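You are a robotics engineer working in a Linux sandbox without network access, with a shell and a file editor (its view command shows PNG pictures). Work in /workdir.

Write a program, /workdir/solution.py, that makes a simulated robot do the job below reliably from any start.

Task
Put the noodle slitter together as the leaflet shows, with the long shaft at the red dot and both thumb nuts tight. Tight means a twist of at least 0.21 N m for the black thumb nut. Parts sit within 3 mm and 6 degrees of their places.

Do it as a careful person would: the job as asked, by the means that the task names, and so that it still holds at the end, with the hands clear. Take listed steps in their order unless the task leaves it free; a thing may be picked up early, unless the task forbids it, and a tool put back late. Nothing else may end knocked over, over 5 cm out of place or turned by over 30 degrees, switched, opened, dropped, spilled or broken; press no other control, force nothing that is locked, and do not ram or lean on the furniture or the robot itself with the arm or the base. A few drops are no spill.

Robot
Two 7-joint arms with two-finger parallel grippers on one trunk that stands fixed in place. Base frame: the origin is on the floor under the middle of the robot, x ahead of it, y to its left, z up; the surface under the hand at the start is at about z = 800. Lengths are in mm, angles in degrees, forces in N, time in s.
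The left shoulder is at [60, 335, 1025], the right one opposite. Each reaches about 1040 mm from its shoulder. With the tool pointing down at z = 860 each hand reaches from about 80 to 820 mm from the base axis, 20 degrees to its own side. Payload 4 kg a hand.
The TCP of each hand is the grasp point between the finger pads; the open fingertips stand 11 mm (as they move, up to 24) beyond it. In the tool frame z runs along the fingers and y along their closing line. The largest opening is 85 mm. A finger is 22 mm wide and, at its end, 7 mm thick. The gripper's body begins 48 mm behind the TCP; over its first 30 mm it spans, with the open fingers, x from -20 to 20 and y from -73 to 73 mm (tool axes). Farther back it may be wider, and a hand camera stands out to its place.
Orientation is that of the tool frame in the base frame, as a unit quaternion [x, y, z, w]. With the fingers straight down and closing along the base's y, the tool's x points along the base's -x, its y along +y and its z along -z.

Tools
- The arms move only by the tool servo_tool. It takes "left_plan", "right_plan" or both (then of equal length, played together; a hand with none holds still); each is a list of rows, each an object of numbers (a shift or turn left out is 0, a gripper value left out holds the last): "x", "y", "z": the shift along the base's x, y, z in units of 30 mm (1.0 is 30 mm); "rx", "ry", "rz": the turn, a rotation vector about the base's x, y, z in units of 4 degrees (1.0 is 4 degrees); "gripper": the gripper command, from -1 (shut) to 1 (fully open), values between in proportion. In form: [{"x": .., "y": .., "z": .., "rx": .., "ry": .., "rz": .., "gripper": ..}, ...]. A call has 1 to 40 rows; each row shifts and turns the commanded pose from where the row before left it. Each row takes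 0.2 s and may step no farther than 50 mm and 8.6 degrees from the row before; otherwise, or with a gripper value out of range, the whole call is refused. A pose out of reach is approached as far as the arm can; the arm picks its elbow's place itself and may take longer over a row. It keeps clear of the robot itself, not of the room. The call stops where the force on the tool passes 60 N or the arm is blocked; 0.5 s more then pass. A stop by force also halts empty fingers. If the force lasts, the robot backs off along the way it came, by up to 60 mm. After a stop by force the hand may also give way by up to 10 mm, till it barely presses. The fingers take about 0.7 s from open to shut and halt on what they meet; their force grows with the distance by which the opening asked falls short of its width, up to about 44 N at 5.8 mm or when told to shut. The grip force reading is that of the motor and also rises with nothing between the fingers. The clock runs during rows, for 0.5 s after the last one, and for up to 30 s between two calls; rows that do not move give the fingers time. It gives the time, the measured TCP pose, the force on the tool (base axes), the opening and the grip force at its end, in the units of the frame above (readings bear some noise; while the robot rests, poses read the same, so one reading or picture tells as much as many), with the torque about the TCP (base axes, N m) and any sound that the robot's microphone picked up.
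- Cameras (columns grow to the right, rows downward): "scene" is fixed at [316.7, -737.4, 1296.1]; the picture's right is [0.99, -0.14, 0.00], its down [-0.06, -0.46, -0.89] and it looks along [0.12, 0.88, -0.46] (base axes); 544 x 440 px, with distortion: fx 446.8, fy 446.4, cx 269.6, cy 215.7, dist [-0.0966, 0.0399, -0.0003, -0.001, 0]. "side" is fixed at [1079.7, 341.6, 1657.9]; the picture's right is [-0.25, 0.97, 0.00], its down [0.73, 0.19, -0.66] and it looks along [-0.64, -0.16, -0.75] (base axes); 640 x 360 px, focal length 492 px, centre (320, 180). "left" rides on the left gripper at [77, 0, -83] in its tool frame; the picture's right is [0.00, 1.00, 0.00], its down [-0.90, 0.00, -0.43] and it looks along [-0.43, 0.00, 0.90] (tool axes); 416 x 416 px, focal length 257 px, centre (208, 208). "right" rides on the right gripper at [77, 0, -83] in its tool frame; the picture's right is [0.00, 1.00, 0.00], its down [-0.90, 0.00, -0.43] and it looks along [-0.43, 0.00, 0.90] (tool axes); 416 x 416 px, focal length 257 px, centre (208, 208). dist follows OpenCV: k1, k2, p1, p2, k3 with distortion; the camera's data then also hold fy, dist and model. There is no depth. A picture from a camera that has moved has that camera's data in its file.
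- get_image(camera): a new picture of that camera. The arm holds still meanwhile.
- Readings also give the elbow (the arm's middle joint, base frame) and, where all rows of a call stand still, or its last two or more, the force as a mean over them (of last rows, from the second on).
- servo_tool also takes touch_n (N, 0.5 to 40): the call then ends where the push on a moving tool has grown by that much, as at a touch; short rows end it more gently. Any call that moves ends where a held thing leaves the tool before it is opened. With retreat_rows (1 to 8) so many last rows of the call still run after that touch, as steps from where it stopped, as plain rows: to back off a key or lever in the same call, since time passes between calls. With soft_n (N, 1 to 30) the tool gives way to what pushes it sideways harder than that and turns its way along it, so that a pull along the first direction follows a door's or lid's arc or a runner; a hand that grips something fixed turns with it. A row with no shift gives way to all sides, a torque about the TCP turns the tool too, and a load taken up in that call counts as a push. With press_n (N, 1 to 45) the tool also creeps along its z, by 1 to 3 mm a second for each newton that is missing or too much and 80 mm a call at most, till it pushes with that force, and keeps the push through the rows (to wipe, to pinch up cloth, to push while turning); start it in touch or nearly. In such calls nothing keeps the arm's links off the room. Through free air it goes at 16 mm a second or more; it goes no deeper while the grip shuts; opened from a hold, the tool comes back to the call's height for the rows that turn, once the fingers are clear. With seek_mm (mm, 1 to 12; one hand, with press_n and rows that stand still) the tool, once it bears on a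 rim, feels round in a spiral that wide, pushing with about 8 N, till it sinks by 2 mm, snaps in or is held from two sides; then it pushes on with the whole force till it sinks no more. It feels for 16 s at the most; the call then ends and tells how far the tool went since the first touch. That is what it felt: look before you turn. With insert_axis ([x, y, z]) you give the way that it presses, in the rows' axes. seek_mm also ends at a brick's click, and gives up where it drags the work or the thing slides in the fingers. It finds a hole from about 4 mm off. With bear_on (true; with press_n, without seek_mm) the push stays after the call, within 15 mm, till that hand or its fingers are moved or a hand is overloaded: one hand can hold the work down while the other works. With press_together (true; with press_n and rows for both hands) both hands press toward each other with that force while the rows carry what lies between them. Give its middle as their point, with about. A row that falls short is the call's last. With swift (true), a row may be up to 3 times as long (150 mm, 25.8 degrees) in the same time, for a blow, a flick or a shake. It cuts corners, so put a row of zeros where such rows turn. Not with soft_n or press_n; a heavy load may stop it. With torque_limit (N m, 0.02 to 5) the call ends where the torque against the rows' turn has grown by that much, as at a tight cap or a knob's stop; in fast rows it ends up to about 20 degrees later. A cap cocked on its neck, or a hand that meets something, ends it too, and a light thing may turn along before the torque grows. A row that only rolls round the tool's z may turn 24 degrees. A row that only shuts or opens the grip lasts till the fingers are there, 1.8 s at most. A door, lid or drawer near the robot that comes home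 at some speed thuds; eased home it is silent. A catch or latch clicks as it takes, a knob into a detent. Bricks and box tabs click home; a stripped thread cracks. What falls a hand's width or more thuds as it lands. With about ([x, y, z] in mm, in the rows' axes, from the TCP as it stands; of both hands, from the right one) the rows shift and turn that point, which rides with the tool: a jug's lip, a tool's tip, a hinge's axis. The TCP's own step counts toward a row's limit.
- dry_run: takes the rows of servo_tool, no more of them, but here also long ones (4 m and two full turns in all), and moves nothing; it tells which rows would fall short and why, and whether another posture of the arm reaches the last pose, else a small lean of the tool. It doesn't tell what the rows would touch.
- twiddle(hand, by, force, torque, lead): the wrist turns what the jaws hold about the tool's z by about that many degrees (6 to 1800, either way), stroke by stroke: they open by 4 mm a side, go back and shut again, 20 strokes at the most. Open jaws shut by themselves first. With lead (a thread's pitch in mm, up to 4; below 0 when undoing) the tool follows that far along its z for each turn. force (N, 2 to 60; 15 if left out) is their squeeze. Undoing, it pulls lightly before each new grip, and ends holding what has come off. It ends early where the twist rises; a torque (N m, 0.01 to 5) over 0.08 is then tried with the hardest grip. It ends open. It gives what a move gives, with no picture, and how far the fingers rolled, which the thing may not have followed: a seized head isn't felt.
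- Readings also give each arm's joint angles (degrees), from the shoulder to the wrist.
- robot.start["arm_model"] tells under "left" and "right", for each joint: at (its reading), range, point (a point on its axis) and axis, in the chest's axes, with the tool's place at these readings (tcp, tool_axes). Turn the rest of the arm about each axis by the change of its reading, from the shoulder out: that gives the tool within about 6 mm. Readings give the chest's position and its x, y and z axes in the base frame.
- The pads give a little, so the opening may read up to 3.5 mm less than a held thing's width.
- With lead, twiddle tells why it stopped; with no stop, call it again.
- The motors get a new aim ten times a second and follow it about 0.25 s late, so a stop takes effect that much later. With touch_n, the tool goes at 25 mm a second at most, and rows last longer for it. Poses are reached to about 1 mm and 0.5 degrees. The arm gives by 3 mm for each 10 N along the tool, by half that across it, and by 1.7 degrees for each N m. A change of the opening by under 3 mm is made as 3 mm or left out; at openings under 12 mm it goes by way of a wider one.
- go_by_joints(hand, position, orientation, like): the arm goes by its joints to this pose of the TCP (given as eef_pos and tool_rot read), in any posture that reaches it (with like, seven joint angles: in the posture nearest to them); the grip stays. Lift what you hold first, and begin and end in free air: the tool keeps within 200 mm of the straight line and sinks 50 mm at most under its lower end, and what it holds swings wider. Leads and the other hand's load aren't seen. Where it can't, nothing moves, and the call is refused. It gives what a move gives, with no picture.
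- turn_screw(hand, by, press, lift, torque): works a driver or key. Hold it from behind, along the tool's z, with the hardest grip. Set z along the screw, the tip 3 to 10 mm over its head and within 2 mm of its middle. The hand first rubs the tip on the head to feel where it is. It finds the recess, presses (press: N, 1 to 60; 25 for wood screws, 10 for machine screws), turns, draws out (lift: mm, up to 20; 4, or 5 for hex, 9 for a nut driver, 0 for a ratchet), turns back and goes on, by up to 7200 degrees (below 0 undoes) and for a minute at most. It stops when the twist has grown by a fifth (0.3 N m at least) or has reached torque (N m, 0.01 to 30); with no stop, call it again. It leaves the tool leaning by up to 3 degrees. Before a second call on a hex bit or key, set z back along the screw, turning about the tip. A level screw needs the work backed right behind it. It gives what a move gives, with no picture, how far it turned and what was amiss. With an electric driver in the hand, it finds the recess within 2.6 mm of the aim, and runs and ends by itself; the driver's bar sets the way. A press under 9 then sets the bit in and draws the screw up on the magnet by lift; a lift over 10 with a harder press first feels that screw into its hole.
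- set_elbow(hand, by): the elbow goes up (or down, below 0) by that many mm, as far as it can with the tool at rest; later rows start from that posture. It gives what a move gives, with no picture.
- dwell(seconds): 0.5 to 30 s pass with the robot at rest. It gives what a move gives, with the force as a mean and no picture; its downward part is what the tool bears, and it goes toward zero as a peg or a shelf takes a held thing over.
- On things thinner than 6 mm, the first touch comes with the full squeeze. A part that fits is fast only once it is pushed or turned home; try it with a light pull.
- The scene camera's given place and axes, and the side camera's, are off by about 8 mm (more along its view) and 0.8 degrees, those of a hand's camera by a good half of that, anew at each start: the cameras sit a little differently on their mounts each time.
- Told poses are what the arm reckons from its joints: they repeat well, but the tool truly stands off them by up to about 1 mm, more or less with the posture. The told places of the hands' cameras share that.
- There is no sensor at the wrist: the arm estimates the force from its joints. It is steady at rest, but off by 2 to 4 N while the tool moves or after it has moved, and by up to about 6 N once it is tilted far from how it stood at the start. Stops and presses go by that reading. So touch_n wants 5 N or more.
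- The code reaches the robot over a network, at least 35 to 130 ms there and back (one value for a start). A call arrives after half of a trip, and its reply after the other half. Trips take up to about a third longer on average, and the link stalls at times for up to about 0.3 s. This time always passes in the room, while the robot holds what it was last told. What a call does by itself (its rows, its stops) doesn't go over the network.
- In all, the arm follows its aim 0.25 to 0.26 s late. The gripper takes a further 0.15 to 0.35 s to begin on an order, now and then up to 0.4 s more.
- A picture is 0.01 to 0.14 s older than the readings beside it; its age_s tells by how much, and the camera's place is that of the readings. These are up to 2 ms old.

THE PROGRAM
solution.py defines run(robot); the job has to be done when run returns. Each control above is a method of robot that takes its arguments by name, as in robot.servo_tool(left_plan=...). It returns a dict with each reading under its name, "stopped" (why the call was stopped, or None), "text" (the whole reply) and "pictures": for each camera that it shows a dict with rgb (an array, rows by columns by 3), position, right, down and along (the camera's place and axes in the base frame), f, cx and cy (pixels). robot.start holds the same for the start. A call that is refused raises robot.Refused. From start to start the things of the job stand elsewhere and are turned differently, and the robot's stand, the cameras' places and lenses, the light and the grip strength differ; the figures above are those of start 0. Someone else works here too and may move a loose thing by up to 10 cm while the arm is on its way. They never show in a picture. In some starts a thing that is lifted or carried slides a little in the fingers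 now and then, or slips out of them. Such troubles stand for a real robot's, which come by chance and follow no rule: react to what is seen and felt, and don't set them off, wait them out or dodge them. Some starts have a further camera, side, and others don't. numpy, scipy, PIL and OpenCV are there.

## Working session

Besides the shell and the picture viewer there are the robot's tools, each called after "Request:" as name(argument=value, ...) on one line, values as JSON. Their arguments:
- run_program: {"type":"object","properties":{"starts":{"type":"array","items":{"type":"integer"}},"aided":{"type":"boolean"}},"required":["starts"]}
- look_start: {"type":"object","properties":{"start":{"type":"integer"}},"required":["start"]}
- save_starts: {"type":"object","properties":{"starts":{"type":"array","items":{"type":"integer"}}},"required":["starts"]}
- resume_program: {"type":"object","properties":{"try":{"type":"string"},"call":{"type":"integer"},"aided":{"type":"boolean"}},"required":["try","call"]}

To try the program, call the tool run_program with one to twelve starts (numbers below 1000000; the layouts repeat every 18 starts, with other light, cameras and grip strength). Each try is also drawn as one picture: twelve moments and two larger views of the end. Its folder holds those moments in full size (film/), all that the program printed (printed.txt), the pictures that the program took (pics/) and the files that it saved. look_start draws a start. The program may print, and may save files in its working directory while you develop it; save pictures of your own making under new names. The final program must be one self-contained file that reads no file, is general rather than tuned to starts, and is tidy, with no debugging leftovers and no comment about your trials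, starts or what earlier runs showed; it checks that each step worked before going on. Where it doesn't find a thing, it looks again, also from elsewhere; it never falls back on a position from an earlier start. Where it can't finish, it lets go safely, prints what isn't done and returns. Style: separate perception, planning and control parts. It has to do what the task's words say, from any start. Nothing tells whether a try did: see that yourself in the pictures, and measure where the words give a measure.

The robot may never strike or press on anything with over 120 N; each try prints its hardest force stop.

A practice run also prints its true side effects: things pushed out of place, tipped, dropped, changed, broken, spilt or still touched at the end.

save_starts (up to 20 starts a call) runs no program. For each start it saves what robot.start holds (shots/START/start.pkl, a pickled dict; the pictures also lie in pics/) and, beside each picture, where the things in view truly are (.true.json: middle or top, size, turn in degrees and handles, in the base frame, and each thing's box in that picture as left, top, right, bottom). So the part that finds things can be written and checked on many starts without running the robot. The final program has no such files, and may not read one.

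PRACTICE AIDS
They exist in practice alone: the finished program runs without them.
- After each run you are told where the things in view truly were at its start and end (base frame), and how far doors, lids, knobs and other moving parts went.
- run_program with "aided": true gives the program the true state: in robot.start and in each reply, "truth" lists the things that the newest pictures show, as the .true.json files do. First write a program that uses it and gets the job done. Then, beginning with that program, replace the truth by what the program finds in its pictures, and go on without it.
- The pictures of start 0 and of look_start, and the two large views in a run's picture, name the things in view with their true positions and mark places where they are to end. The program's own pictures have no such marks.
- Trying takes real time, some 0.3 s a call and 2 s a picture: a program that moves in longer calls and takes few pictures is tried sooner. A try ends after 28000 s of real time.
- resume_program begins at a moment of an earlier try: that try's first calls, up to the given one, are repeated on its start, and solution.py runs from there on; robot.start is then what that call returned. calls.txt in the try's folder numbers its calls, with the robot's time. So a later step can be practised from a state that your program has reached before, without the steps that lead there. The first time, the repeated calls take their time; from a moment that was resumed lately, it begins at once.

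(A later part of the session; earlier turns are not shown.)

View /workdir/v/a.png

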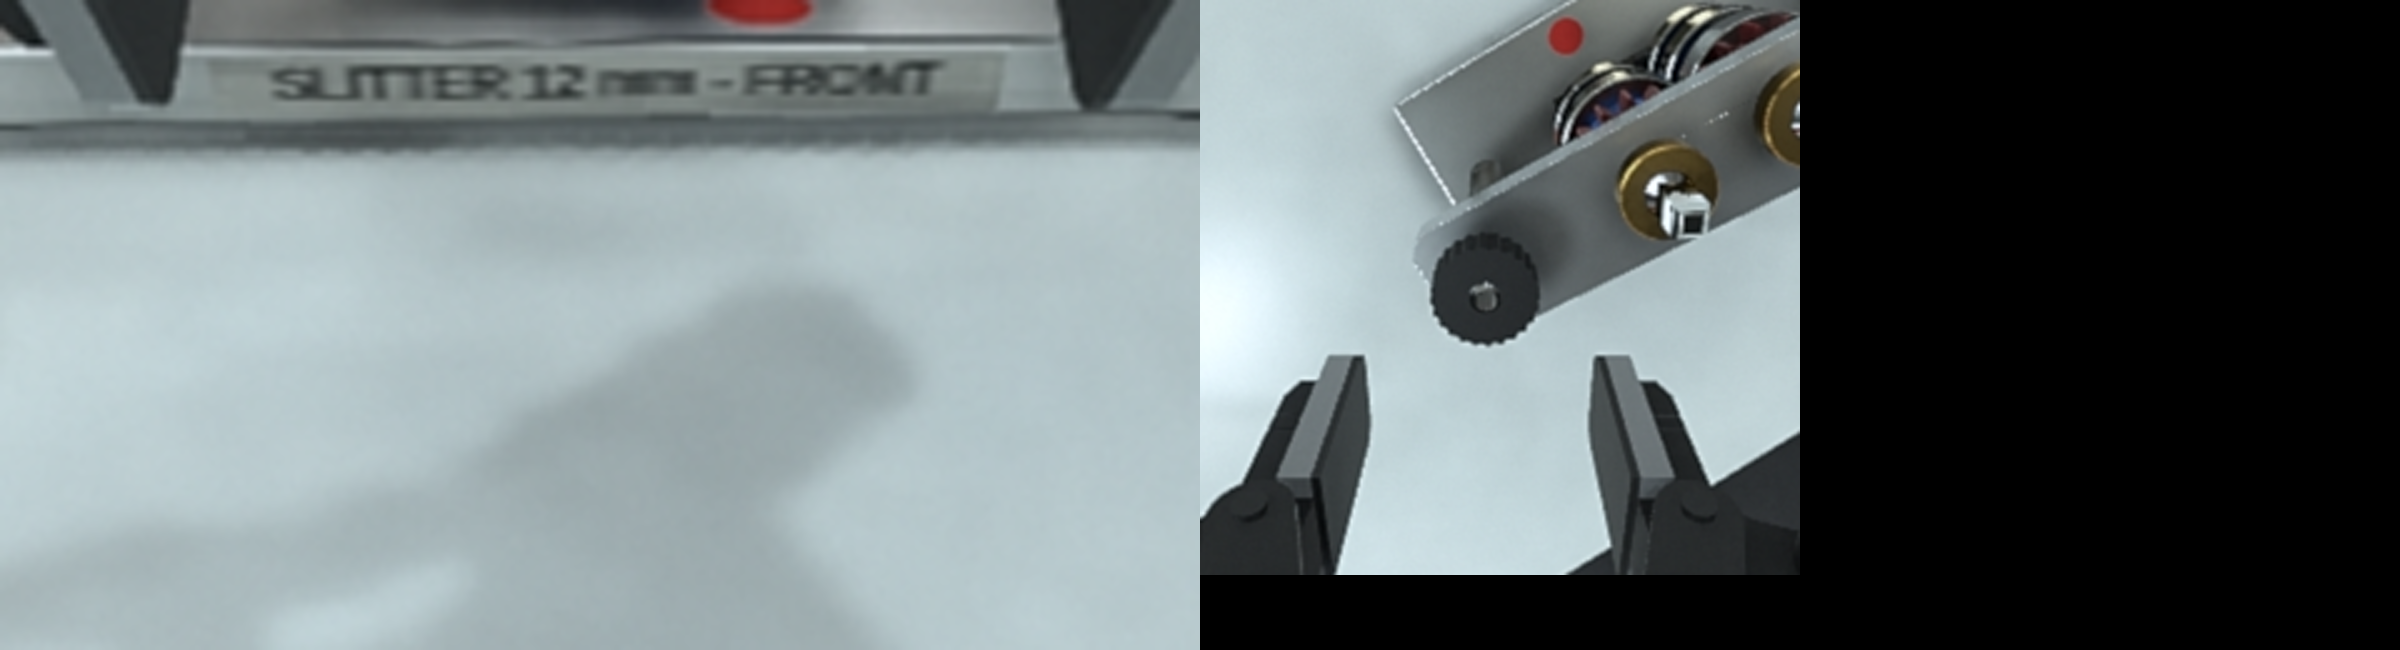

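```bash
cd /workdir && ls && wc -l src/* && cat src/a_head.py src/b_shapes.py
```

```text
build.py
debug_tail.py
dev.py
dims.py
geo1.py
lib0.py
mont.py
pics
runs
shots
show.py
solution.py
src
start0
t1.py
t2.py
t3.py
t4.py
t5.py
v
x_close.py
x_torque.py
   41 src/a_head.py
   53 src/arm0.py
  250 src/b_shapes.py
  544 src/c_see.py
  177 src/d_plan.py
  383 src/e_act.py
 1448 total
"""Assembles the noodle slitter as its leaflet shows.

The file has four parts: shapes of the things, perception, planning and control.
Lengths are in mm, angles in degrees and forces in N; places are in the robot's base frame.
"""
from dataclasses import dataclass, field

import cv2
import numpy as np
from scipy.optimize import least_squares
from scipy.spatial.transform import Rotation

UP = np.array([0.0, 0.0, 1.0])


class Trouble(Exception):
    """A step did not work out."""


def wrap(angle, period=360.0):
    """The angle brought to within half a period of zero."""
    return (angle + period / 2) % period - period / 2


def bearing(vector):
    return float(np.degrees(np.arctan2(vector[1], vector[0])))


def heading(angle):
    return np.array([np.cos(np.radians(angle)), np.sin(np.radians(angle)), 0.0])


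def turned(yaw):
    return Rotation.from_euler("z", yaw, degrees=True)


def span(a, b):
    """The level distance between two places."""
    return float(np.hypot(a[0] - b[0], a[1] - b[1]))


# ======================================================================================
# Shapes: each thing in its own frame, with z = 0 on its underside
# ======================================================================================

def segment(a, b, pitch):
    """Points along a straight edge, and its direction at each."""
    a, b = np.array(a, float), np.array(b, float)
    length = np.linalg.norm(b - a)
    count = max(1, int(length / pitch))
    steps = (np.arange(count) + 0.5)[:, None] / count
    return a + steps * (b - a), np.tile((b - a) / length, (count, 1))


def circle(x, y, z, radius, pitch):
    """Points round a level circle, and its direction at each."""
    angles = np.linspace(0, 2 * np.pi, max(16, int(2 * np.pi * radius / pitch)), endpoint=False)
    cos, sin, zero = np.cos(angles), np.sin(angles), np.zeros(len(angles))
    return np.c_[x + radius * cos, y + radius * sin, z + zero], np.c_[-sin, cos, zero]


def crossing(start, step, low, high):
    """The stretch of each line start + t * step that lies between low and high."""
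    step = np.where(np.abs(step) < 1e-9, 1e-9, step)
    a, b = (low - start) / step, (high - start) / step
    return np.minimum(a, b), np.maximum(a, b)


@dataclass
class Rod:
    """An upright cylinder; `shows` names which of its top, foot and sides make clean edges."""
    x: float
    y: float
    radius: float
    low: float
    high: float
    shows: str = "top foot sides"

    def edges(self, eye, pitch):
        found = [circle(self.x, self.y, z, self.radius, pitch)
                 for name, z in (("top", self.high), ("foot", self.low)) if name in self.shows]
        away = span(eye, (self.x, self.y))
        if "sides" in self.shows and away > 3 * self.radius:
            toward, spread = bearing(eye[:2] - [self.x, self.y]), np.degrees(np.arccos(self.radius / away))
            for angle in (toward - spread, toward + spread):
                foot = [self.x, self.y, self.low] + self.radius * heading(angle)
                found.append(segment(foot, foot + (self.high - self.low) * UP, 1.5 * pitch))
        return found

    def hides(self, points, eye, skin):
        sight, start = eye - points, points[:, :2] - [self.x, self.y]
        enter, leave = crossing(points[:, 2], sight[:, 2], self.low - skin, self.high + skin)
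        a = (sight[:, :2] ** 2).sum(1) + 1e-9
        b = (sight[:, :2] * start).sum(1)
        gap = b * b - a * ((start ** 2).sum(1) - (self.radius + skin) ** 2)
        root = np.sqrt(np.maximum(gap, 0))
        enter = np.maximum(np.maximum(enter, (-b - root) / a), 0)
        return (gap > 0) & (enter < np.minimum(np.minimum(leave, (-b + root) / a), 1))

    def hull(self):
        return np.vstack([circle(self.x, self.y, z, self.radius, 6)[0]
                          for z in np.linspace(self.low, self.high, 2 + int((self.high - self.low) / 10))])


@dataclass
class Block:
    """A box between two corners; its edges keep `trim` away from rounded corners."""
    low: tuple
    high: tuple
    shows: str = "top foot"
    trim: float = 0.0

    def rim(self, z, pitch, trim):
        (x0, y0, _), (x1, y1, _) = self.low, self.high
        return ([segment((x0 + trim, y, z), (x1 - trim, y, z), pitch) for y in (y0, y1)]
                + [segment((x, y0 + trim, z), (x, y1 - trim, z), pitch) for x in (x0, x1)])

    def edges(self, eye, pitch):
        return [edge for name, z in (("top", self.high[2]), ("foot", self.low[2])) if name in self.shows
                for edge in self.rim(z, 1.5 * pitch, self.trim)]

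    def hides(self, points, eye, skin):
        enter, leave = crossing(points, eye - points, np.array(self.low) - skin, np.array(self.high) + skin)
        return np.maximum(enter.max(1), 0) < np.minimum(leave.min(1), 1)

    def hull(self):
        counts = 2 + (np.subtract(self.high, self.low) / 10).astype(int)
        return np.stack(np.meshgrid(*map(np.linspace, self.low, self.high, counts)), -1).reshape(-1, 3)


class Marking:
    """Edges on a face, such as the mouth of a hole; they hide nothing."""

    def __init__(self, *curves):
        self.curves = list(curves)

    def edges(self, eye, pitch):
        return self.curves

    def hides(self, points, eye, skin):
        return np.zeros(len(points), bool)

    def hull(self):
        return np.zeros((0, 3))


def spot(x, y, z, radius):
    return Marking(circle(x, y, z, radius, 1.5))


def square(z, side):
    return Marking(*Block((-side / 2, -side / 2, z), (side / 2, side / 2, z)).rim(z, 0.6, 0.5))


def teeth(z):
    corners = [(17.0, -11.0), (17.0, -6.0), (20.0, -4.6), (22.3, -1.4), (22.3, 1.4), (20.0, 4.6), (17.0, 6.0), (17.0, 11.0)]
    outline = [radius * heading(tooth + angle) + z * UP
               for tooth in np.arange(0, 360, TOOTH_PITCH) for radius, angle in corners]
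    return Marking(*[segment(a, b, 1.2) for a, b in zip(outline, outline[1:]) if span(a, b) > 1.2])


TOOTH_PITCH = 22.5
DISC_HEIGHT, STACK_PITCH = 12.0, 12.2
BASE_TOP, SOCKET_TOP, SHOULDER_TOP, PLATE_TOP, STUD_TOP = 14.0, 26.0, 102.0, 112.0, 129.0
BUSH_LEVEL, CRANK_LEVEL = 102.5, 123.0
SOCKET_X = {"long shaft": 20.0, "short shaft": -20.0}
POST_X = (75.0, -75.0)
RED_DOT = (20.0, -34.0, BASE_TOP)
LEAFLET_SIZE = (440.0, 310.0)
RACK_TOP = 28.0
RACK_PLACES = {"short shaft": (-60.0, 0.0, 6.0), "long shaft": (-10.0, 0.0, 6.0), "crank": (50.0, 0.0, 28.0)}
KNOB_IN_RACK = (110.0, 0.0, 70.0)
COUNT = {"ring": 5, "spacer": 5, "gear": 2, "bush": 2, "nut": 2}
HEIGHT = {"ring": 12.0, "spacer": 12.0, "gear": 12.0, "bush": 18.0, "nut": 16.0, "plate": 10.0,
          "short shaft": 109.0, "long shaft": 129.0, "crank": 22.0, "frame": BASE_TOP, "rack": RACK_TOP,
          "round tip": 0.0, "square tip": 0.0, "stud tip": 0.0}
WIDTH = {"ring": 46.0, "spacer": 32.0, "gear": 44.5, "bush": 26.0, "nut": 30.0, "plate": 40.0,
         "short shaft": 12.0, "long shaft": 12.0, "crank": 22.0}
TIPS = {"short shaft": "round tip", "long shaft": "square tip"}
SHAPES = {
    "ring": [Rod(0, 0, 22.8, 0, 11.3, "foot sides"), spot(0, 0, 12, 22.4), spot(0, 0, 12, 6.1)],
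    "spacer": [Rod(0, 0, 15.8, 0, 12), spot(0, 0, 12, 6.1)],
    "gear": [Rod(0, 0, 16.9, 0, 12, ""), teeth(12), spot(0, 0, 12, 6.1)],
    "bush": [Rod(0, 0, 12.7, 9.5, 18), Rod(0, 0, 8.5, 0, 9.5, "foot"), spot(0, 0, 18, 6.0)],
    "nut": [Rod(0, 0, 14.6, 5, 16), spot(0, 0, 16, 4.0)],
    "plate": [Block((-92, -20, 0), (92, 20, 10), trim=8),
              *[spot(x, 0, 10, 9.2) for x in SOCKET_X.values()], *[spot(x, 0, 10, 4.4) for x in POST_X]],
    "short shaft": [Rod(0, 0, 5.9, 0, 106.5, "sides"), Rod(0, 0, 3.8, 106.5, 109, "top")],
    "long shaft": [Rod(0, 0, 5.9, 0, 107, "sides"), Block((-4, -4, 107), (4, 4, 127.5), ""), square(129, 4.7)],
    "round tip": [Rod(0, 0, 5.9, -14, -2.3, "top sides"), Rod(0, 0, 3.8, -2.3, 0, "top")],
    "square tip": [Block((-3.9, -3.9, -14), (3.9, 3.9, -1.6), ""), square(-1.6, 7.8), square(0, 4.7)],
    "stud tip": [Rod(0, 0, 3.9, -6, -1.3, "top"), Rod(0, 0, 2.75, -1.3, 0, "top")],
    "crank": [Rod(0, 0, 11, 0, 22, "top"), square(22, 8.6), Block((12, -6, 12), (52, 6, 18), "top", 1),
              Rod(60, 0, 9.2, 18, 56, "top sides")],
    "frame": [Block((-95, -44.6, 0), (95, 44.6, BASE_TOP - 0.5), "top"), spot(*RED_DOT, 6.6),
              Block((-36, -15, BASE_TOP), (36, 15, SOCKET_TOP), "top"),
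              *[spot(x, 0, SOCKET_TOP, 6.0) for x in SOCKET_X.values()],
              *[Rod(x, 0, 7.4, BASE_TOP, SHOULDER_TOP, "top sides") for x in POST_X],
              *[Rod(x, 0, 3.9, SHOULDER_TOP, STUD_TOP - 1.3, "") for x in POST_X],
              *[spot(x, 0, STUD_TOP, 2.75) for x in POST_X]],
    "rack": [Block((-85, -30, 0), (85, 30, RACK_TOP))],
}


@dataclass(eq=False)
class Body:
    """A thing of a known shape at a place."""
    kind: str
    pos: np.ndarray
    rot: Rotation = field(default_factory=Rotation.identity)

    @property
    def yaw(self):
        return bearing(self.rot.apply([1, 0, 0]))

    @property
    def tilt(self):
        return float(np.degrees(np.arccos(np.clip(self.rot.apply(UP)[2], -1, 1))))

    @property
    def top(self):
        return self.at((0, 0, HEIGHT[self.kind]))

    def at(self, points):
        return self.rot.apply(points) + self.pos

    def local(self, points):
        return self.rot.inv().apply(np.asarray(points, float) - self.pos)

    def out_of(self, pos, rot):
        """The body, so far given in the axes that stand at pos and rot, in the base frame."""
        return Body(self.kind, pos + rot.apply(self.pos), rot * self.rot)

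    def into(self, pos, rot):
        """The body in the axes that stand at pos and rot."""
        return Body(self.kind, rot.inv().apply(self.pos - pos), rot.inv() * self.rot)

    def copy(self):
        return Body(self.kind, self.pos.copy(), self.rot)

    def hides(self, points, eye, skin):
        points, eye = self.local(points), self.local(eye)
        return np.any([piece.hides(points, eye, skin) for piece in SHAPES[self.kind]], axis=0)

    def edges(self, eye, pitch=2.0):
        """The points of its edges that face the eye, and the edges' directions."""
        curves = [curve for piece in SHAPES[self.kind] for curve in piece.edges(self.local(eye), pitch)]
        points = self.at(np.vstack([curve[0] for curve in curves]))
        directions = self.rot.apply(np.vstack([curve[1] for curve in curves]))
        facing = ~self.hides(points, eye, -0.2)
        return points[facing], directions[facing]

    def hull(self):
        return self.at(np.vstack([piece.hull() for piece in SHAPES[self.kind]]))


FINGERS_DOWN = Rotation.from_quat([0, 1, 0, 0])
CAMERA_AXES = Rotation.from_euler("ZYX", [90, 0, -25.5], degrees=True).as_matrix()


def attitude(yaw, lean=0.0):
    """The tool pointing down, its camera looking toward `yaw`, its fingers leaning that way by `lean`."""
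    return Rotation.from_euler("ZY", [yaw, -lean], degrees=True) * FINGERS_DOWN


def fingertip(opening):
    """How far the fingertips stand beyond the TCP."""
    return float(np.interp(opening, [0, 21, 32, 42, 53, 64, 75, 85], [24.3, 24.1, 23.5, 22.3, 20.6, 17.8, 14.5, 11]))


def hand_boxes(opening):
    """Opposite corners of boxes that enclose the hand, its camera and the wrist, in the tool frame."""
    tip, half = fingertip(opening), opening / 2
    boxes = [((-20, -73, -78), (20, 73, -40)), ((-52, -45, -115), (100, 45, -72)), ((-55, -55, -400), (78, 55, -115))]
    for x, out, low, high in ((11, 9, tip - 14, tip), (11, 15, tip - 38, tip - 14), (19, 27, -48, tip - 35)):
        boxes += [((-x, half, low), (x, half + out, high)), ((-x, -half - out, low), (x, -half, high))]
    return np.array(boxes, float)


def hand_outline(opening):
    """Corners of the convex pieces of the hand that its camera sees, in the tool frame."""
    tip, half = fingertip(opening), opening / 2
    pieces = [[(x, y, z) for x in (-16, 16) for y in (-35, 35) for z in (-48, -58)]]
    for side in (-1, 1):
        pad = ((half, tip - 1), (half + 7, tip - 1), (half + 12, tip - 14), (half + 15, tip - 38), (half, tip - 38))
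        pieces.append([(x, side * y, z) for x in (-10.5, 10.5) for y, z in pad])
        links = ((14, half, tip - 38), (14, half + 26, tip - 34), (20, 75, -58), (20, half / 2, -58))
        pieces.append([(front * x, side * y, z) for front in (-1, 1) for x, y, z in links])
    return [np.array(piece, float) for piece in pieces]
```

```bash
cd /workdir && cat src/c_see.py
```

```text
# ======================================================================================
# Perception
# ======================================================================================

class View:
    """A hand camera's picture, placed with the correction `mount` (shift, then turn, in camera axes)."""

    def __init__(self, picture, mount, tool_pos, opening):
        self.rgb = cv2.GaussianBlur(np.asarray(picture["rgb"], np.float32), (0, 0), 0.6)
        self.tone = np.log(self.rgb + 40)
        self.focal = picture["f"]
        self.centre = np.array([picture["cx"], picture["cy"]]) - 0.5
        self.told_eye = np.array(picture["position"], float)
        self.told_axes = Rotation.from_matrix(
            np.column_stack([picture[name] for name in ("right", "down", "along")])).as_matrix()
        self.tool_rot = Rotation.from_matrix(self.told_axes @ CAMERA_AXES.T)
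        self.tool_pos, self.opening = np.array(tool_pos, float), opening
        self.remount(mount)

    def remount(self, mount):
        self.eye = self.told_eye + self.told_axes @ mount[:3]
        self.axes = self.told_axes @ Rotation.from_rotvec(mount[3:]).as_matrix()
        self.maps = {}

    def project(self, points):
        local = (points - self.eye) @ self.axes
        return local[..., :2] / np.maximum(local[..., 2:], 1.0) * self.focal + self.centre

    def ray(self, pixels):
        flat = (np.asarray(pixels, float) - self.centre) / self.focal
        return np.concatenate([flat, np.ones_like(flat[..., :1])], -1) @ self.axes.T

    @property
    def clear(self):
        """1 where the picture shows the room, 0 on the hand and at the border."""
        if "clear" not in self.maps:
            mask = np.zeros(self.rgb.shape[:2], np.uint8)
            mask[1:-1, 1:-1] = 1
            for piece in hand_outline(self.opening):
                corners = self.project(self.tool_pos + self.tool_rot.apply(piece))
                cv2.fillConvexPoly(mask, cv2.convexHull(corners.round().astype(np.int32)), 0)
            self.maps["clear"] = cv2.erode(mask, np.ones((7, 7), np.uint8)).astype(np.float32)
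        return self.maps["clear"]

    @property
    def colours(self):
        """Per pixel, from 0 to 1: how blue, red, yellow and dark it is beside the white table."""
        if "colours" not in self.maps:
            pixels = self.rgb[self.clear > 0][::7]
            grey = pixels[np.ptp(pixels, axis=1) < 0.3 * pixels.max(1)]
            grey = grey if len(grey) > 100 else pixels
            white = np.median(grey[grey.sum(1) >= np.median(grey.sum(1))], axis=0)
            r, g, b = np.moveaxis(self.rgb / white, 2, 0)
            level = np.maximum(np.maximum(r, g), b) + 0.08
            self.maps["colours"] = np.dstack([
                ramp((b - r) / level, 0.15, 0.35),
                ramp((r - g) / level, 0.2, 0.35) * ramp((g - b) / level, 0.25, 0.12),
                ramp((g - b) / level, 0.1, 0.2) * ramp((r - g) / level, -0.05, 0.02),
                ramp(level, 0.65, 0.45) * ramp(np.abs(r - b) / level, 0.25, 0.15)]).astype(np.float32)
        return self.maps["colours"]

    def sample(self, image, pixels):
        pixels = np.asarray(pixels, np.float32)
        grid = pixels if pixels.ndim == 3 else pixels[None]
        values = cv2.remap(image, grid[..., 0], grid[..., 1], cv2.INTER_LINEAR, borderMode=cv2.BORDER_CONSTANT)
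        return values if pixels.ndim == 3 else values[0]


BLUE, RED, YELLOW, DARK = range(4)


def ramp(value, start, end):
    return np.clip((value - start) / (end - start), 0, 1)


# ---- Fitting shapes to the edges in pictures ------------------------------------------

def visible_edges(body, view, others):
    """The body's edge points that the view shows, their pixels, and the normals in the picture."""
    points, directions = body.edges(view.eye)
    pixels = view.project(points)
    shown = (view.sample(view.clear, pixels) > 0.99) & ((points - view.eye) @ view.axes[:, 2] > 20)
    for other in others:
        if other is not body and shown.any() and span(other.pos, body.pos) < 300:
            shown &= ~other.hides(points, view.eye, -0.2 if span(other.pos, body.pos) < 100 else 1.0)
    along = view.project(points + 0.1 * directions) - pixels
    along /= np.linalg.norm(along, axis=1, keepdims=True) + 1e-12
    return points[shown], pixels[shown], np.c_[-along[:, 1], along[:, 0]][shown]


def nearest_edges(view, pixels, normals, reach):
    """For each pixel the offset along its normal to the likeliest edge, and how plain that edge is."""
    offsets = np.arange(-2 * reach - 1.5, 2 * reach + 1.6, 0.5)
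    line = pixels[:, None] + offsets[None, :, None] * normals[:, None]
    aside = np.c_[normals[:, 1], -normals[:, 0]][:, None]
    profile = sum(view.sample(view.tone, line + shift * aside) for shift in (-0.8, 0, 0.8)) / 3
    slope = np.linalg.norm(profile[:, 2:] - profile[:, :-2], axis=2)
    slope *= view.sample(view.clear, line)[:, 1:-1] > 0.99
    before, middle, after = slope[:, :-2], slope[:, 1:-1], slope[:, 2:]
    plain = middle ** 2 / (middle ** 2 + 0.07 ** 2)
    merit = ((middle >= before) & (middle > after)) * plain * middle ** 0.3
    merit = merit * np.exp(-0.5 * (offsets[2:-2] / reach) ** 2)
    rows, best = np.arange(len(pixels)), merit.argmax(1)
    a, b, c = before[rows, best], middle[rows, best], after[rows, best]
    offset = offsets[2:-2][best] + 0.25 * np.clip((a - c) / np.minimum(a - 2 * b + c, -1e-6), -1, 1)
    return offset, plain[rows, best] * (merit[rows, best] > 0)


def edge_equations(body, view, others, reach):
    """Offsets to the seen edges, their weights, and their slopes by the body's pose and the camera's mount."""
    points, pixels, normals = visible_edges(body, view, others)
    if len(points) < 8:
        return None
    offset, plain = nearest_edges(view, pixels, normals, reach)
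    local = (points - view.eye) @ view.axes
    slope = np.c_[normals, -(normals * local[:, :2]).sum(1) / local[:, 2]] * view.focal / local[:, 2:]
    in_room = slope @ view.axes.T
    by_pose = np.c_[in_room, np.cross(points - body.top, in_room)]
    by_mount = np.c_[-slope, np.cross(slope, local)]
    return offset, plain / (1 + (offset / (0.6 * reach)) ** 2), by_pose, by_mount


def shift_body(body, step):
    pivot, turn = body.top, Rotation.from_rotvec(step[3:])
    body.pos, body.rot = pivot + step[:3] + turn.apply(body.pos - pivot), turn * body.rot


def fit(body, views, leeway, others=(), yaw=0.0, reaches=(4, 3, 2, 1.5, 1, 1)):
    """Moves the body onto its edges and tells how well they match.

    `leeway` holds the expected errors: along, then about the x, y and z axes turned by `yaw`."""
    scale = np.kron(np.eye(2), turned(yaw).as_matrix()) * np.r_[leeway[:3], np.radians(leeway[3:])]
    moved = np.zeros(6)
    for reach in reaches:
        normal, pull = np.eye(6), -moved
        for view in views:
            equations = edge_equations(body, view, others, reach)
            if equations:
                offset, weight, slopes = equations[0], equations[1], equations[2] @ scale
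                normal += slopes.T @ (slopes * weight[:, None])
                pull = pull + slopes.T @ (offset * weight)
        step = np.linalg.solve(normal, pull)
        moved += step
        shift_body(body, scale @ step)
    return match(body, views, others)


def match(body, views, others=()):
    """The share of the body's visible edges that the pictures bear out."""
    marks = []
    for view in views:
        _, pixels, normals = visible_edges(body, view, others)
        if len(pixels) >= 8:
            offset, plain = nearest_edges(view, pixels, normals, 1.0)
            marks.append(plain * np.exp(-0.5 * (offset / 0.8) ** 2))
    return float(np.concatenate(marks).mean()) if marks else 0.0


ON_TABLE = (10, 10, 0, 0, 0, 10)
IN_RACK = (0.5, 0.5, 0.3, 0.5, 0.5, 2)


# ---- Searching a level plane for shapes -----------------------------------------------

class Plan:
    """Several views merged on the level plane at height z, as seen from above."""

    def __init__(self, views, low, high, z, cell):
        self.low, self.cell, self.z = np.array(low[:2], float), cell, z
        xs, ys = np.meshgrid(np.arange(low[0], high[0], cell), np.arange(low[1], high[1], cell))
        grid = np.dstack([xs, ys, np.full(xs.shape, z)])
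        self.edges = np.zeros(xs.shape + (2,), np.float32)
        self.colours = np.zeros(xs.shape + (4,), np.float32)
        total = np.zeros(xs.shape, np.float32)
        for view in views:
            pixels = view.project(grid)
            sight = grid - view.eye
            steep = -sight[..., 2] / np.linalg.norm(sight, axis=2)
            clear = cv2.erode(view.sample(view.clear, pixels), np.ones((3, 3), np.uint8)) > 0.99
            weight = (clear * (sight @ view.axes[:, 2] > 20) * (steep > 0.55) * steep ** 6).astype(np.float32)
            tone = view.sample(view.tone, pixels)
            gx, gy = (cv2.Sobel(tone, cv2.CV_32F, dx, 1 - dx, scale=1 / 8) for dx in (1, 0))
            xx, yy, xy = (gx * gx).sum(2), (gy * gy).sum(2), (gx * gy).sum(2)
            self.edges += np.dstack([xx - yy, 2 * xy]) * (weight / (xx + yy + 0.04 ** 2))[..., None]
            self.colours += view.sample(view.colours, pixels) * weight[..., None]
            total += weight
        self.seen = total > 0
        self.edges /= total[..., None] + 1e-6
        self.colours /= total[..., None] + 1e-6

    def places(self, cells):
        return self.low + self.cell * np.asarray(cells, float)

    def keep_to(self, outline):
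        """Leaves what lies outside the convex outline out of all searches."""
        inside = np.zeros(self.seen.shape, np.uint8)
        cv2.fillConvexPoly(inside, ((outline - self.low) / self.cell).round().astype(np.int32), 1)
        self.seen &= inside > 0
        return self

    def offsets(self, radius):
        steps = np.arange(-int(radius / self.cell + 2), int(radius / self.cell + 2) + 1) * self.cell
        return np.meshgrid(steps, steps)

    def mean(self, colour, mask):
        kernel = mask.astype(np.float32) / mask.sum()
        return cv2.filter2D(self.colours[..., colour], -1, kernel, borderType=cv2.BORDER_CONSTANT)

    def band(self, colour, inner, outer):
        """Everywhere, the share of the colour between two radii."""
        radius = np.hypot(*self.offsets(outer))
        return self.mean(colour, (radius >= inner) & (radius <= outer))

    def outline(self, curves, yaw=0.0):
        """Everywhere, how well edges run along these curves, turned by yaw."""
        points, directions = (turned(yaw).apply(np.vstack(part)) for part in zip(*curves))
        size = len(self.offsets(np.abs(points[:, :2]).max())[0])
        cells = (points[:, :2] / self.cell).round().astype(int) + size // 2
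        double = 2 * np.arctan2(directions[:, 1], directions[:, 0])
        score = 0
        for layer, values in enumerate((-np.cos(double), -np.sin(double))):
            kernel = np.zeros((size, size), np.float32)
            np.add.at(kernel, (cells[:, 1], cells[:, 0]), values / len(values))
            score = score + cv2.filter2D(self.edges[..., layer], -1, kernel, borderType=cv2.BORDER_CONSTANT)
        return score

    def peaks(self, score, least, apart=25.0):
        """Places and values of the score's peaks, best first."""
        score, found = score * self.seen, []
        while len(found) < 20 and score.max() > least:
            row, column = np.unravel_index(score.argmax(), score.shape)
            found.append((np.r_[self.places([column, row]), self.z], float(score.max())))
            cv2.circle(score, (int(column), int(row)), int(apart / self.cell), 0, -1)
        return found


def disc_score(plan, kind):
    """Everywhere, from 0 to 1: how much it looks like the top of a round part of this kind."""
    radius = WIDTH[kind] / 2
    if kind == "ring":
        rim, bore = (plan.outline([circle(0, 0, 0, r, 0.5)]) for r in (radius, 6.6))
        return 0.8 * rim + 0.4 * bore - sum(plan.band(colour, 9, 18) for colour in (BLUE, RED, YELLOW))
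    colour, inner = {"spacer": (BLUE, 8), "gear": (RED, 8), "bush": (YELLOW, 7), "nut": (DARK, 0)}[kind]
    inside = plan.band(colour, inner, min(radius - 1, 18))
    return inside - 1.5 * plan.band(colour, radius + 4, radius + 8)


def find_discs(plan, kind, least=0.45):
    return [(Body(kind, place - HEIGHT[kind] * UP), score)
            for place, score in plan.peaks(disc_score(plan, kind), least)]


def find_oblong(plan, kind):
    """The likeliest poses of the frame, the plate or the rack, up to half a turn."""
    curves = [curve for piece in SHAPES[kind] for curve in piece.edges(UP * 1e3, 1.0)
              if np.allclose(curve[0][:, 2], HEIGHT[kind], atol=1)]
    best, best_yaw = np.full(plan.seen.shape, -1, np.float32), np.zeros(plan.seen.shape)
    xs, ys = plan.offsets(115)
    for yaw in np.arange(0, 180, 3.0):
        score = plan.outline(curves, yaw)
        if kind != "plate":
            along, across = (np.abs(xs * np.cos(a) + ys * np.sin(a)) for a in np.radians([yaw, yaw + 90]))
            colour, length, breadth = (DARK, 36, 15) if kind == "frame" else (YELLOW, 85, 30)
            beyond = np.maximum(along - length, across - breadth)
            contrast = plan.mean(colour, beyond < -1) - plan.mean(colour, (beyond > 8) & (beyond < 20))
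            score = 0.7 * score + 0.4 * contrast
        best_yaw[score > best] = yaw
        best = np.maximum(best, score)
    found = []
    for place, score in plan.peaks(best, 0.3, 60)[:4]:
        column, row = ((place[:2] - plan.low) / plan.cell).round().astype(int)
        found.append((Body(kind, place - HEIGHT[kind] * UP, turned(best_yaw[row, column])), score))
    return found


def colour_at(views, point, colour):
    """How strongly the views show the colour at a point."""
    pixels = [(view, view.project(point[None])) for view in views]
    values = [view.sample(view.colours, pixel)[0, colour] for view, pixel in pixels
              if view.sample(view.clear, pixel)[0] > 0.99]
    return float(np.mean(values)) if values else 0.0


def find_table(views, table):
    """The outline of the table top, as far as it lies in the work space."""
    plan = Plan(views, WORK_LOW, WORK_HIGH, table, 4.0)
    white = (plan.seen & (plan.colours.sum(2) < 0.25)).astype(np.uint8)
    white = cv2.morphologyEx(white, cv2.MORPH_OPEN, np.ones((7, 7), np.uint8))
    outlines = cv2.findContours(white, cv2.RETR_EXTERNAL, cv2.CHAIN_APPROX_SIMPLE)[0]
    if not outlines:
        raise Trouble("the table is not in view")
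    return plan.places(cv2.convexHull(max(outlines, key=cv2.contourArea))[:, 0])


def textured_points(views):
    """Places of the features that two views agree on."""
    sift, matcher = cv2.SIFT_create(contrastThreshold=0.02), cv2.BFMatcher()
    features = [sift.detectAndCompute(view.rgb.mean(2).astype(np.uint8), view.clear.astype(np.uint8))
                for view in views]
    features = [(view, *found) for view, found in zip(views, features) if len(found[0]) > 2]
    places = [np.zeros((0, 3))]
    for k, (one, keys_one, looks_one) in enumerate(features):
        for other, keys_other, looks_other in features[:k]:
            pairs = [a for a, b in matcher.knnMatch(looks_one, looks_other, k=2) if a.distance < 0.8 * b.distance]
            if not pairs:
                continue
            a = one.ray([keys_one[pair.queryIdx].pt for pair in pairs])
            b = other.ray([keys_other[pair.trainIdx].pt for pair in pairs])
            normal, base = np.cross(a, b), other.eye - one.eye
            size = np.linalg.norm(normal, axis=1) + 1e-9
            depth = (np.cross(base, b) * normal).sum(1) / size ** 2
            good = (np.abs(normal @ base) / size < 2) & (size > 0.15) & (depth > 80) & (depth < 700)
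            places.append(one.eye + depth[good, None] * a[good])
    return np.vstack(places)


def find_leaflet(views, table):
    """Points that cover the leaflet on its sloping stand, or None."""
    points = textured_points(views)
    points = points[points[:, 2] > table + 10]
    if len(points) < 20:
        return None
    trios = points[np.random.default_rng(0).integers(len(points), size=(600, 3))]
    normals = np.cross(trios[:, 1] - trios[:, 0], trios[:, 2] - trios[:, 0])
    normals /= np.linalg.norm(normals, axis=1, keepdims=True) + 1e-9
    on_plane = np.abs(np.einsum("tk,tpk->tp", normals, points[None] - trios[:, :1])) < 3
    on_plane &= ((np.abs(normals[:, 2]) > 0.2) & (np.abs(normals[:, 2]) < 0.8))[:, None]
    points = points[on_plane[on_plane.sum(1).argmax()]]
    if len(points) < 20:
        return None
    middle = points.mean(0)
    normal = np.linalg.svd(points - middle, full_matrices=False)[2][2]
    across = np.cross(UP, normal) / np.hypot(normal[0], normal[1])
    slope = np.cross(normal, across)
    sideways = (points - middle) @ across
    near = sideways[np.abs(sideways - np.median(sideways)) < LEAFLET_SIZE[0] * 0.8]
    foot = middle + across * np.percentile(near, [2, 98]).mean() + slope * (table - middle[2]) / slope[2]
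    return np.array([foot + across * a + slope * np.sign(slope[2]) * b
                     for a in np.linspace(-0.5, 0.5, 30) * LEAFLET_SIZE[0]
                     for b in np.linspace(0, 1, 22) * LEAFLET_SIZE[1]])


# ---- Calibrating a hand camera --------------------------------------------------------

MOUNT_LEEWAY = np.r_[5.0, 5.0, 9.0, np.radians([0.6, 0.6, 0.6])]
WORK_LOW, WORK_HIGH = (150, -520), (920, 820)


def rough_mount(views, table):
    """A first estimate of the camera's mount, from the coloured parts that several views show."""
    places, sightings = [], []
    for view in views:
        view.remount(np.zeros(6))
        plan = Plan([view], view.eye - 330, view.eye + 330, table + DISC_HEIGHT, 1.5)
        for kind in ("spacer", "gear"):
            for body, _ in find_discs(plan, kind, 0.55):
                index = next((k for k, place in enumerate(places) if span(place, body.pos) < 30), len(places))
                if index == len(places):
                    places.append(body.top)
                sightings.append((view, index, view.project(body.top)))

    def errors(values):
        for view in views:
            view.remount(values[:6] * MOUNT_LEEWAY)
        points = np.c_[values[7:].reshape(-1, 2), np.full(len(places), table + DISC_HEIGHT + 10 * values[6])]
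        return np.concatenate([values[:7]] + [view.project(points[k]) - pixel for view, k, pixel in sightings])

    start = np.r_[np.zeros(7), np.ravel([place[:2] for place in places])]
    values = least_squares(errors, start, loss="soft_l1").x
    errors(values)
    return values[:6] * MOUNT_LEEWAY, table + 10 * values[6]


def refine_mount(mount, views, bodies, rise):
    """Fits the mount and the bodies on the table to all views, the table being `rise` higher than thought."""
    scale = np.r_[MOUNT_LEEWAY, np.tile([10, 10, 0.2], len(bodies))]
    tall = [body for body in bodies if body.kind in ("frame", "rack")]
    for reach in (2, 1.5, 1, 1, 1):
        normal, pull = np.diag(1 / scale ** 2), -np.r_[mount, np.zeros(3 * len(bodies))] / scale ** 2
        for k, body in enumerate(bodies):
            columns = np.r_[0:6, 6 + 3 * k:9 + 3 * k]
            for view in views:
                equations = edge_equations(body, view, tall, reach)
                if equations:
                    offset, weight, by_pose, by_mount = equations
                    slopes = np.c_[by_mount, by_pose[:, [0, 1, 5]]]
                    normal[np.ix_(columns, columns)] += slopes.T @ (slopes * weight[:, None])
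                    pull[columns] += slopes.T @ ((offset - rise * by_pose[:, 2]) * weight)
        step = np.linalg.solve(normal, pull)
        mount = mount + step[:6]
        for view in views:
            view.remount(mount)
        for body, (x, y, yaw) in zip(bodies, step[6:].reshape(-1, 3)):
            shift_body(body, np.array([x, y, rise, 0, 0, yaw]))
        rise = 0.0
    return mount


# ---- The scene ------------------------------------------------------------------------

DISCS = ("spacer", "gear", "bush", "nut", "ring")
LEAST_MATCH = 0.3


class Scene:
    """What is known of the table and the things on it."""

    def __init__(self, table):
        self.table = table
        self.outline = self.frame = self.rack = None
        self.leaflet = np.zeros((0, 3))
        self.loose = []
        self.built = []

    def on_frame(self, part):
        return part.out_of(self.frame.pos, self.frame.rot)

    def bodies(self):
        return [body for body in (self.frame, self.rack) if body] + self.loose + list(map(self.on_frame, self.built))

    def obstacles(self, but=None):
        return np.vstack([self.leaflet] + [body.hull() for body in self.bodies() if body is not but])

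    def taken(self, place, margin):
        """Whether a known thing stands within the margin of this place."""
        return bool((np.linalg.norm(self.obstacles()[:, :2] - place[:2], axis=1) < margin).any())

    def take_stock(self, views):
        """Finds all things anew."""
        if self.outline is None:
            self.outline = find_table(views, self.table)
        plans = {kind: Plan(views, WORK_LOW, WORK_HIGH, self.table + HEIGHT[kind], 2.0).keep_to(self.outline)
                 for kind in ("ring", "nut", "rack")}
        plans.update(dict.fromkeys(("frame", "plate", "spacer", "gear"), plans["ring"]), bush=plans["nut"])
        self.loose = []
        self.frame = self.find_ended(views, plans["frame"], "frame", RED_DOT) or self.frame
        self.rack = self.find_ended(views, plans["rack"], "rack", KNOB_IN_RACK) or self.rack
        built = [part.kind for part in self.built]
        if self.rack:
            racked = [Body(kind, np.array(place)).out_of(self.rack.pos, self.rack.rot)
                      for kind, place in RACK_PLACES.items() if kind not in built]
            self.loose = [part for part in racked if fit(part, views, IN_RACK, racked + [self.rack]) > LEAST_MATCH]
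        if "plate" not in built:
            self.add_best(views, find_oblong(plans["plate"], "plate"), 1)
        for kind in DISCS:
            self.add_best(views, find_discs(plans[kind], kind), COUNT[kind] - built.count(kind))

    def add_best(self, views, candidates, count):
        known = self.bodies()
        for body, _ in candidates:
            body.pos[2] = self.table
        rated = [(score + fit(body, views, ON_TABLE, known), body) for body, score in candidates
                 if not self.taken(body.pos, 9) and score > 0.45]
        rated.sort(key=lambda pair: -pair[0])
        self.loose += [body for rating, body in rated[:count] if rating > 0.9]

    def find_ended(self, views, plan, kind, red_mark):
        """The frame or the rack, turned the way that its red mark shows."""
        candidates = find_oblong(plan, kind)
        if not candidates or candidates[0][1] < 0.45:
            return None
        body = candidates[0][0]
        body.pos[2] = self.table
        ways = [body, Body(kind, body.pos, turned(body.yaw + 180))]
        body = max(ways, key=lambda way: colour_at(views, way.at(red_mark), RED))
        fit(body, views, ON_TABLE)
        return body

    def refit_frame(self, view, held=None):
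        """Fits the frame to a close view; tells whether it is still about where it was."""
        others = self.bodies() + ([held] if held else [])
        before = self.frame.copy()
        if fit(self.frame, [view], ON_TABLE, others) > LEAST_MATCH:
            return True
        self.frame.pos, self.frame.rot = before.pos, before.rot
        return False

    def refit_loose(self, part, view):
        """Fits a loose part to a close view; tells whether it is still about where it was."""
        others = self.bodies()
        if part.kind not in RACK_PLACES:
            part.pos[2] = self.table
        if part.kind in DISCS:
            plan = Plan([view], part.pos - 70, part.pos + 70, part.top[2], 0.8)
            near = [body for body, _ in find_discs(plan, part.kind, 0.35) if span(body.pos, part.pos) < 20]
            if not near:
                return False
            part.pos = near[0].pos
            if part.kind == "gear":
                find_teeth(part, view, others)
        elif part.kind in RACK_PLACES:
            placed = [(body, body.into(self.rack.pos, self.rack.rot)) for body in self.loose if body.kind in RACK_PLACES]
            if fit(self.rack, [view], ON_TABLE, others) < LEAST_MATCH:
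                return False
            for body, place in placed:
                moved = place.out_of(self.rack.pos, self.rack.rot)
                body.pos, body.rot = moved.pos, moved.rot
            return fit(part, [view], IN_RACK, others, reaches=(2, 1.5, 1, 1)) > LEAST_MATCH
        return fit(part, [view], ON_TABLE, others) > LEAST_MATCH


def find_tip(kind, near, view, within):
    """The top of a shaft or stud, looked for within a distance of `near`, and how well it matches."""
    plan = Plan([view], near - within - 12, near + within + 12, near[2], 0.4)
    rows, columns = np.indices(plan.seen.shape)
    plan.seen &= np.linalg.norm(plan.places(np.dstack([columns, rows])) - near[:2], axis=2) < within
    candidates = []
    for yaw in np.arange(0, 90, 6.0) if kind == "square tip" else [0.0]:
        points, directions = Body(kind, near, turned(yaw)).edges(view.eye, 0.4)
        sight = points - view.eye
        flat = view.eye + sight * ((near[2] - view.eye[2]) / sight[:, 2:]) - near
        level = np.abs(directions[:, 2]) < 0.5
        score = plan.outline([(flat[level], directions[level])])
        candidates += [(value, Body(kind, place, turned(yaw))) for place, value in plan.peaks(score, 0.02, 2.0)[:3]]
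    tips = [tip for _, tip in sorted(candidates, key=lambda pair: -pair[0])[:5]]
    rated = [(fit(tip, [view], (1, 1, 0, 0, 0, 5), reaches=(1.2, 1, 1)), tip) for tip in tips]
    score, tip = max(rated, key=lambda pair: pair[0], default=(0.0, None))
    if tip and kind == "square tip":
        tip.rot = turned(square_yaw(tip.pos, 3.6, view))
        score = fit(tip, [view], (1, 1, 0, 0, 0, 1), reaches=(1, 1))
    return tip, score


def square_yaw(middle, radius, view):
    """The turn of a level square, from the way that edges run within the radius of its middle."""
    xs, ys = np.meshgrid(*[np.arange(-radius - 1, radius + 1.1, 0.25)] * 2)
    patch = view.sample(view.tone, view.project(middle + np.dstack([xs, ys, 0 * xs]))).sum(2)
    gy, gx = np.gradient(patch)
    slope = (gx + 1j * gy)[np.hypot(xs, ys) < radius]
    return float(np.degrees(np.angle((slope ** 4 / (np.abs(slope) + 1e-9)).sum())) / 4)


def find_teeth(gear, view, others):
    """Turns the gear about its axis till its teeth match the picture best."""
    start = gear.rot

    def rating(turn):
        gear.rot = start * turned(turn)
        return fit(gear.copy(), [view], (0.5, 0.5, 0, 0, 0, 1), [body for body in others if body is not gear],
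                   reaches=(1.5, 1))

    gear.rot = start * turned(max(np.arange(-TOOTH_PITCH / 2, TOOTH_PITCH / 2, 2.0), key=rating))
```

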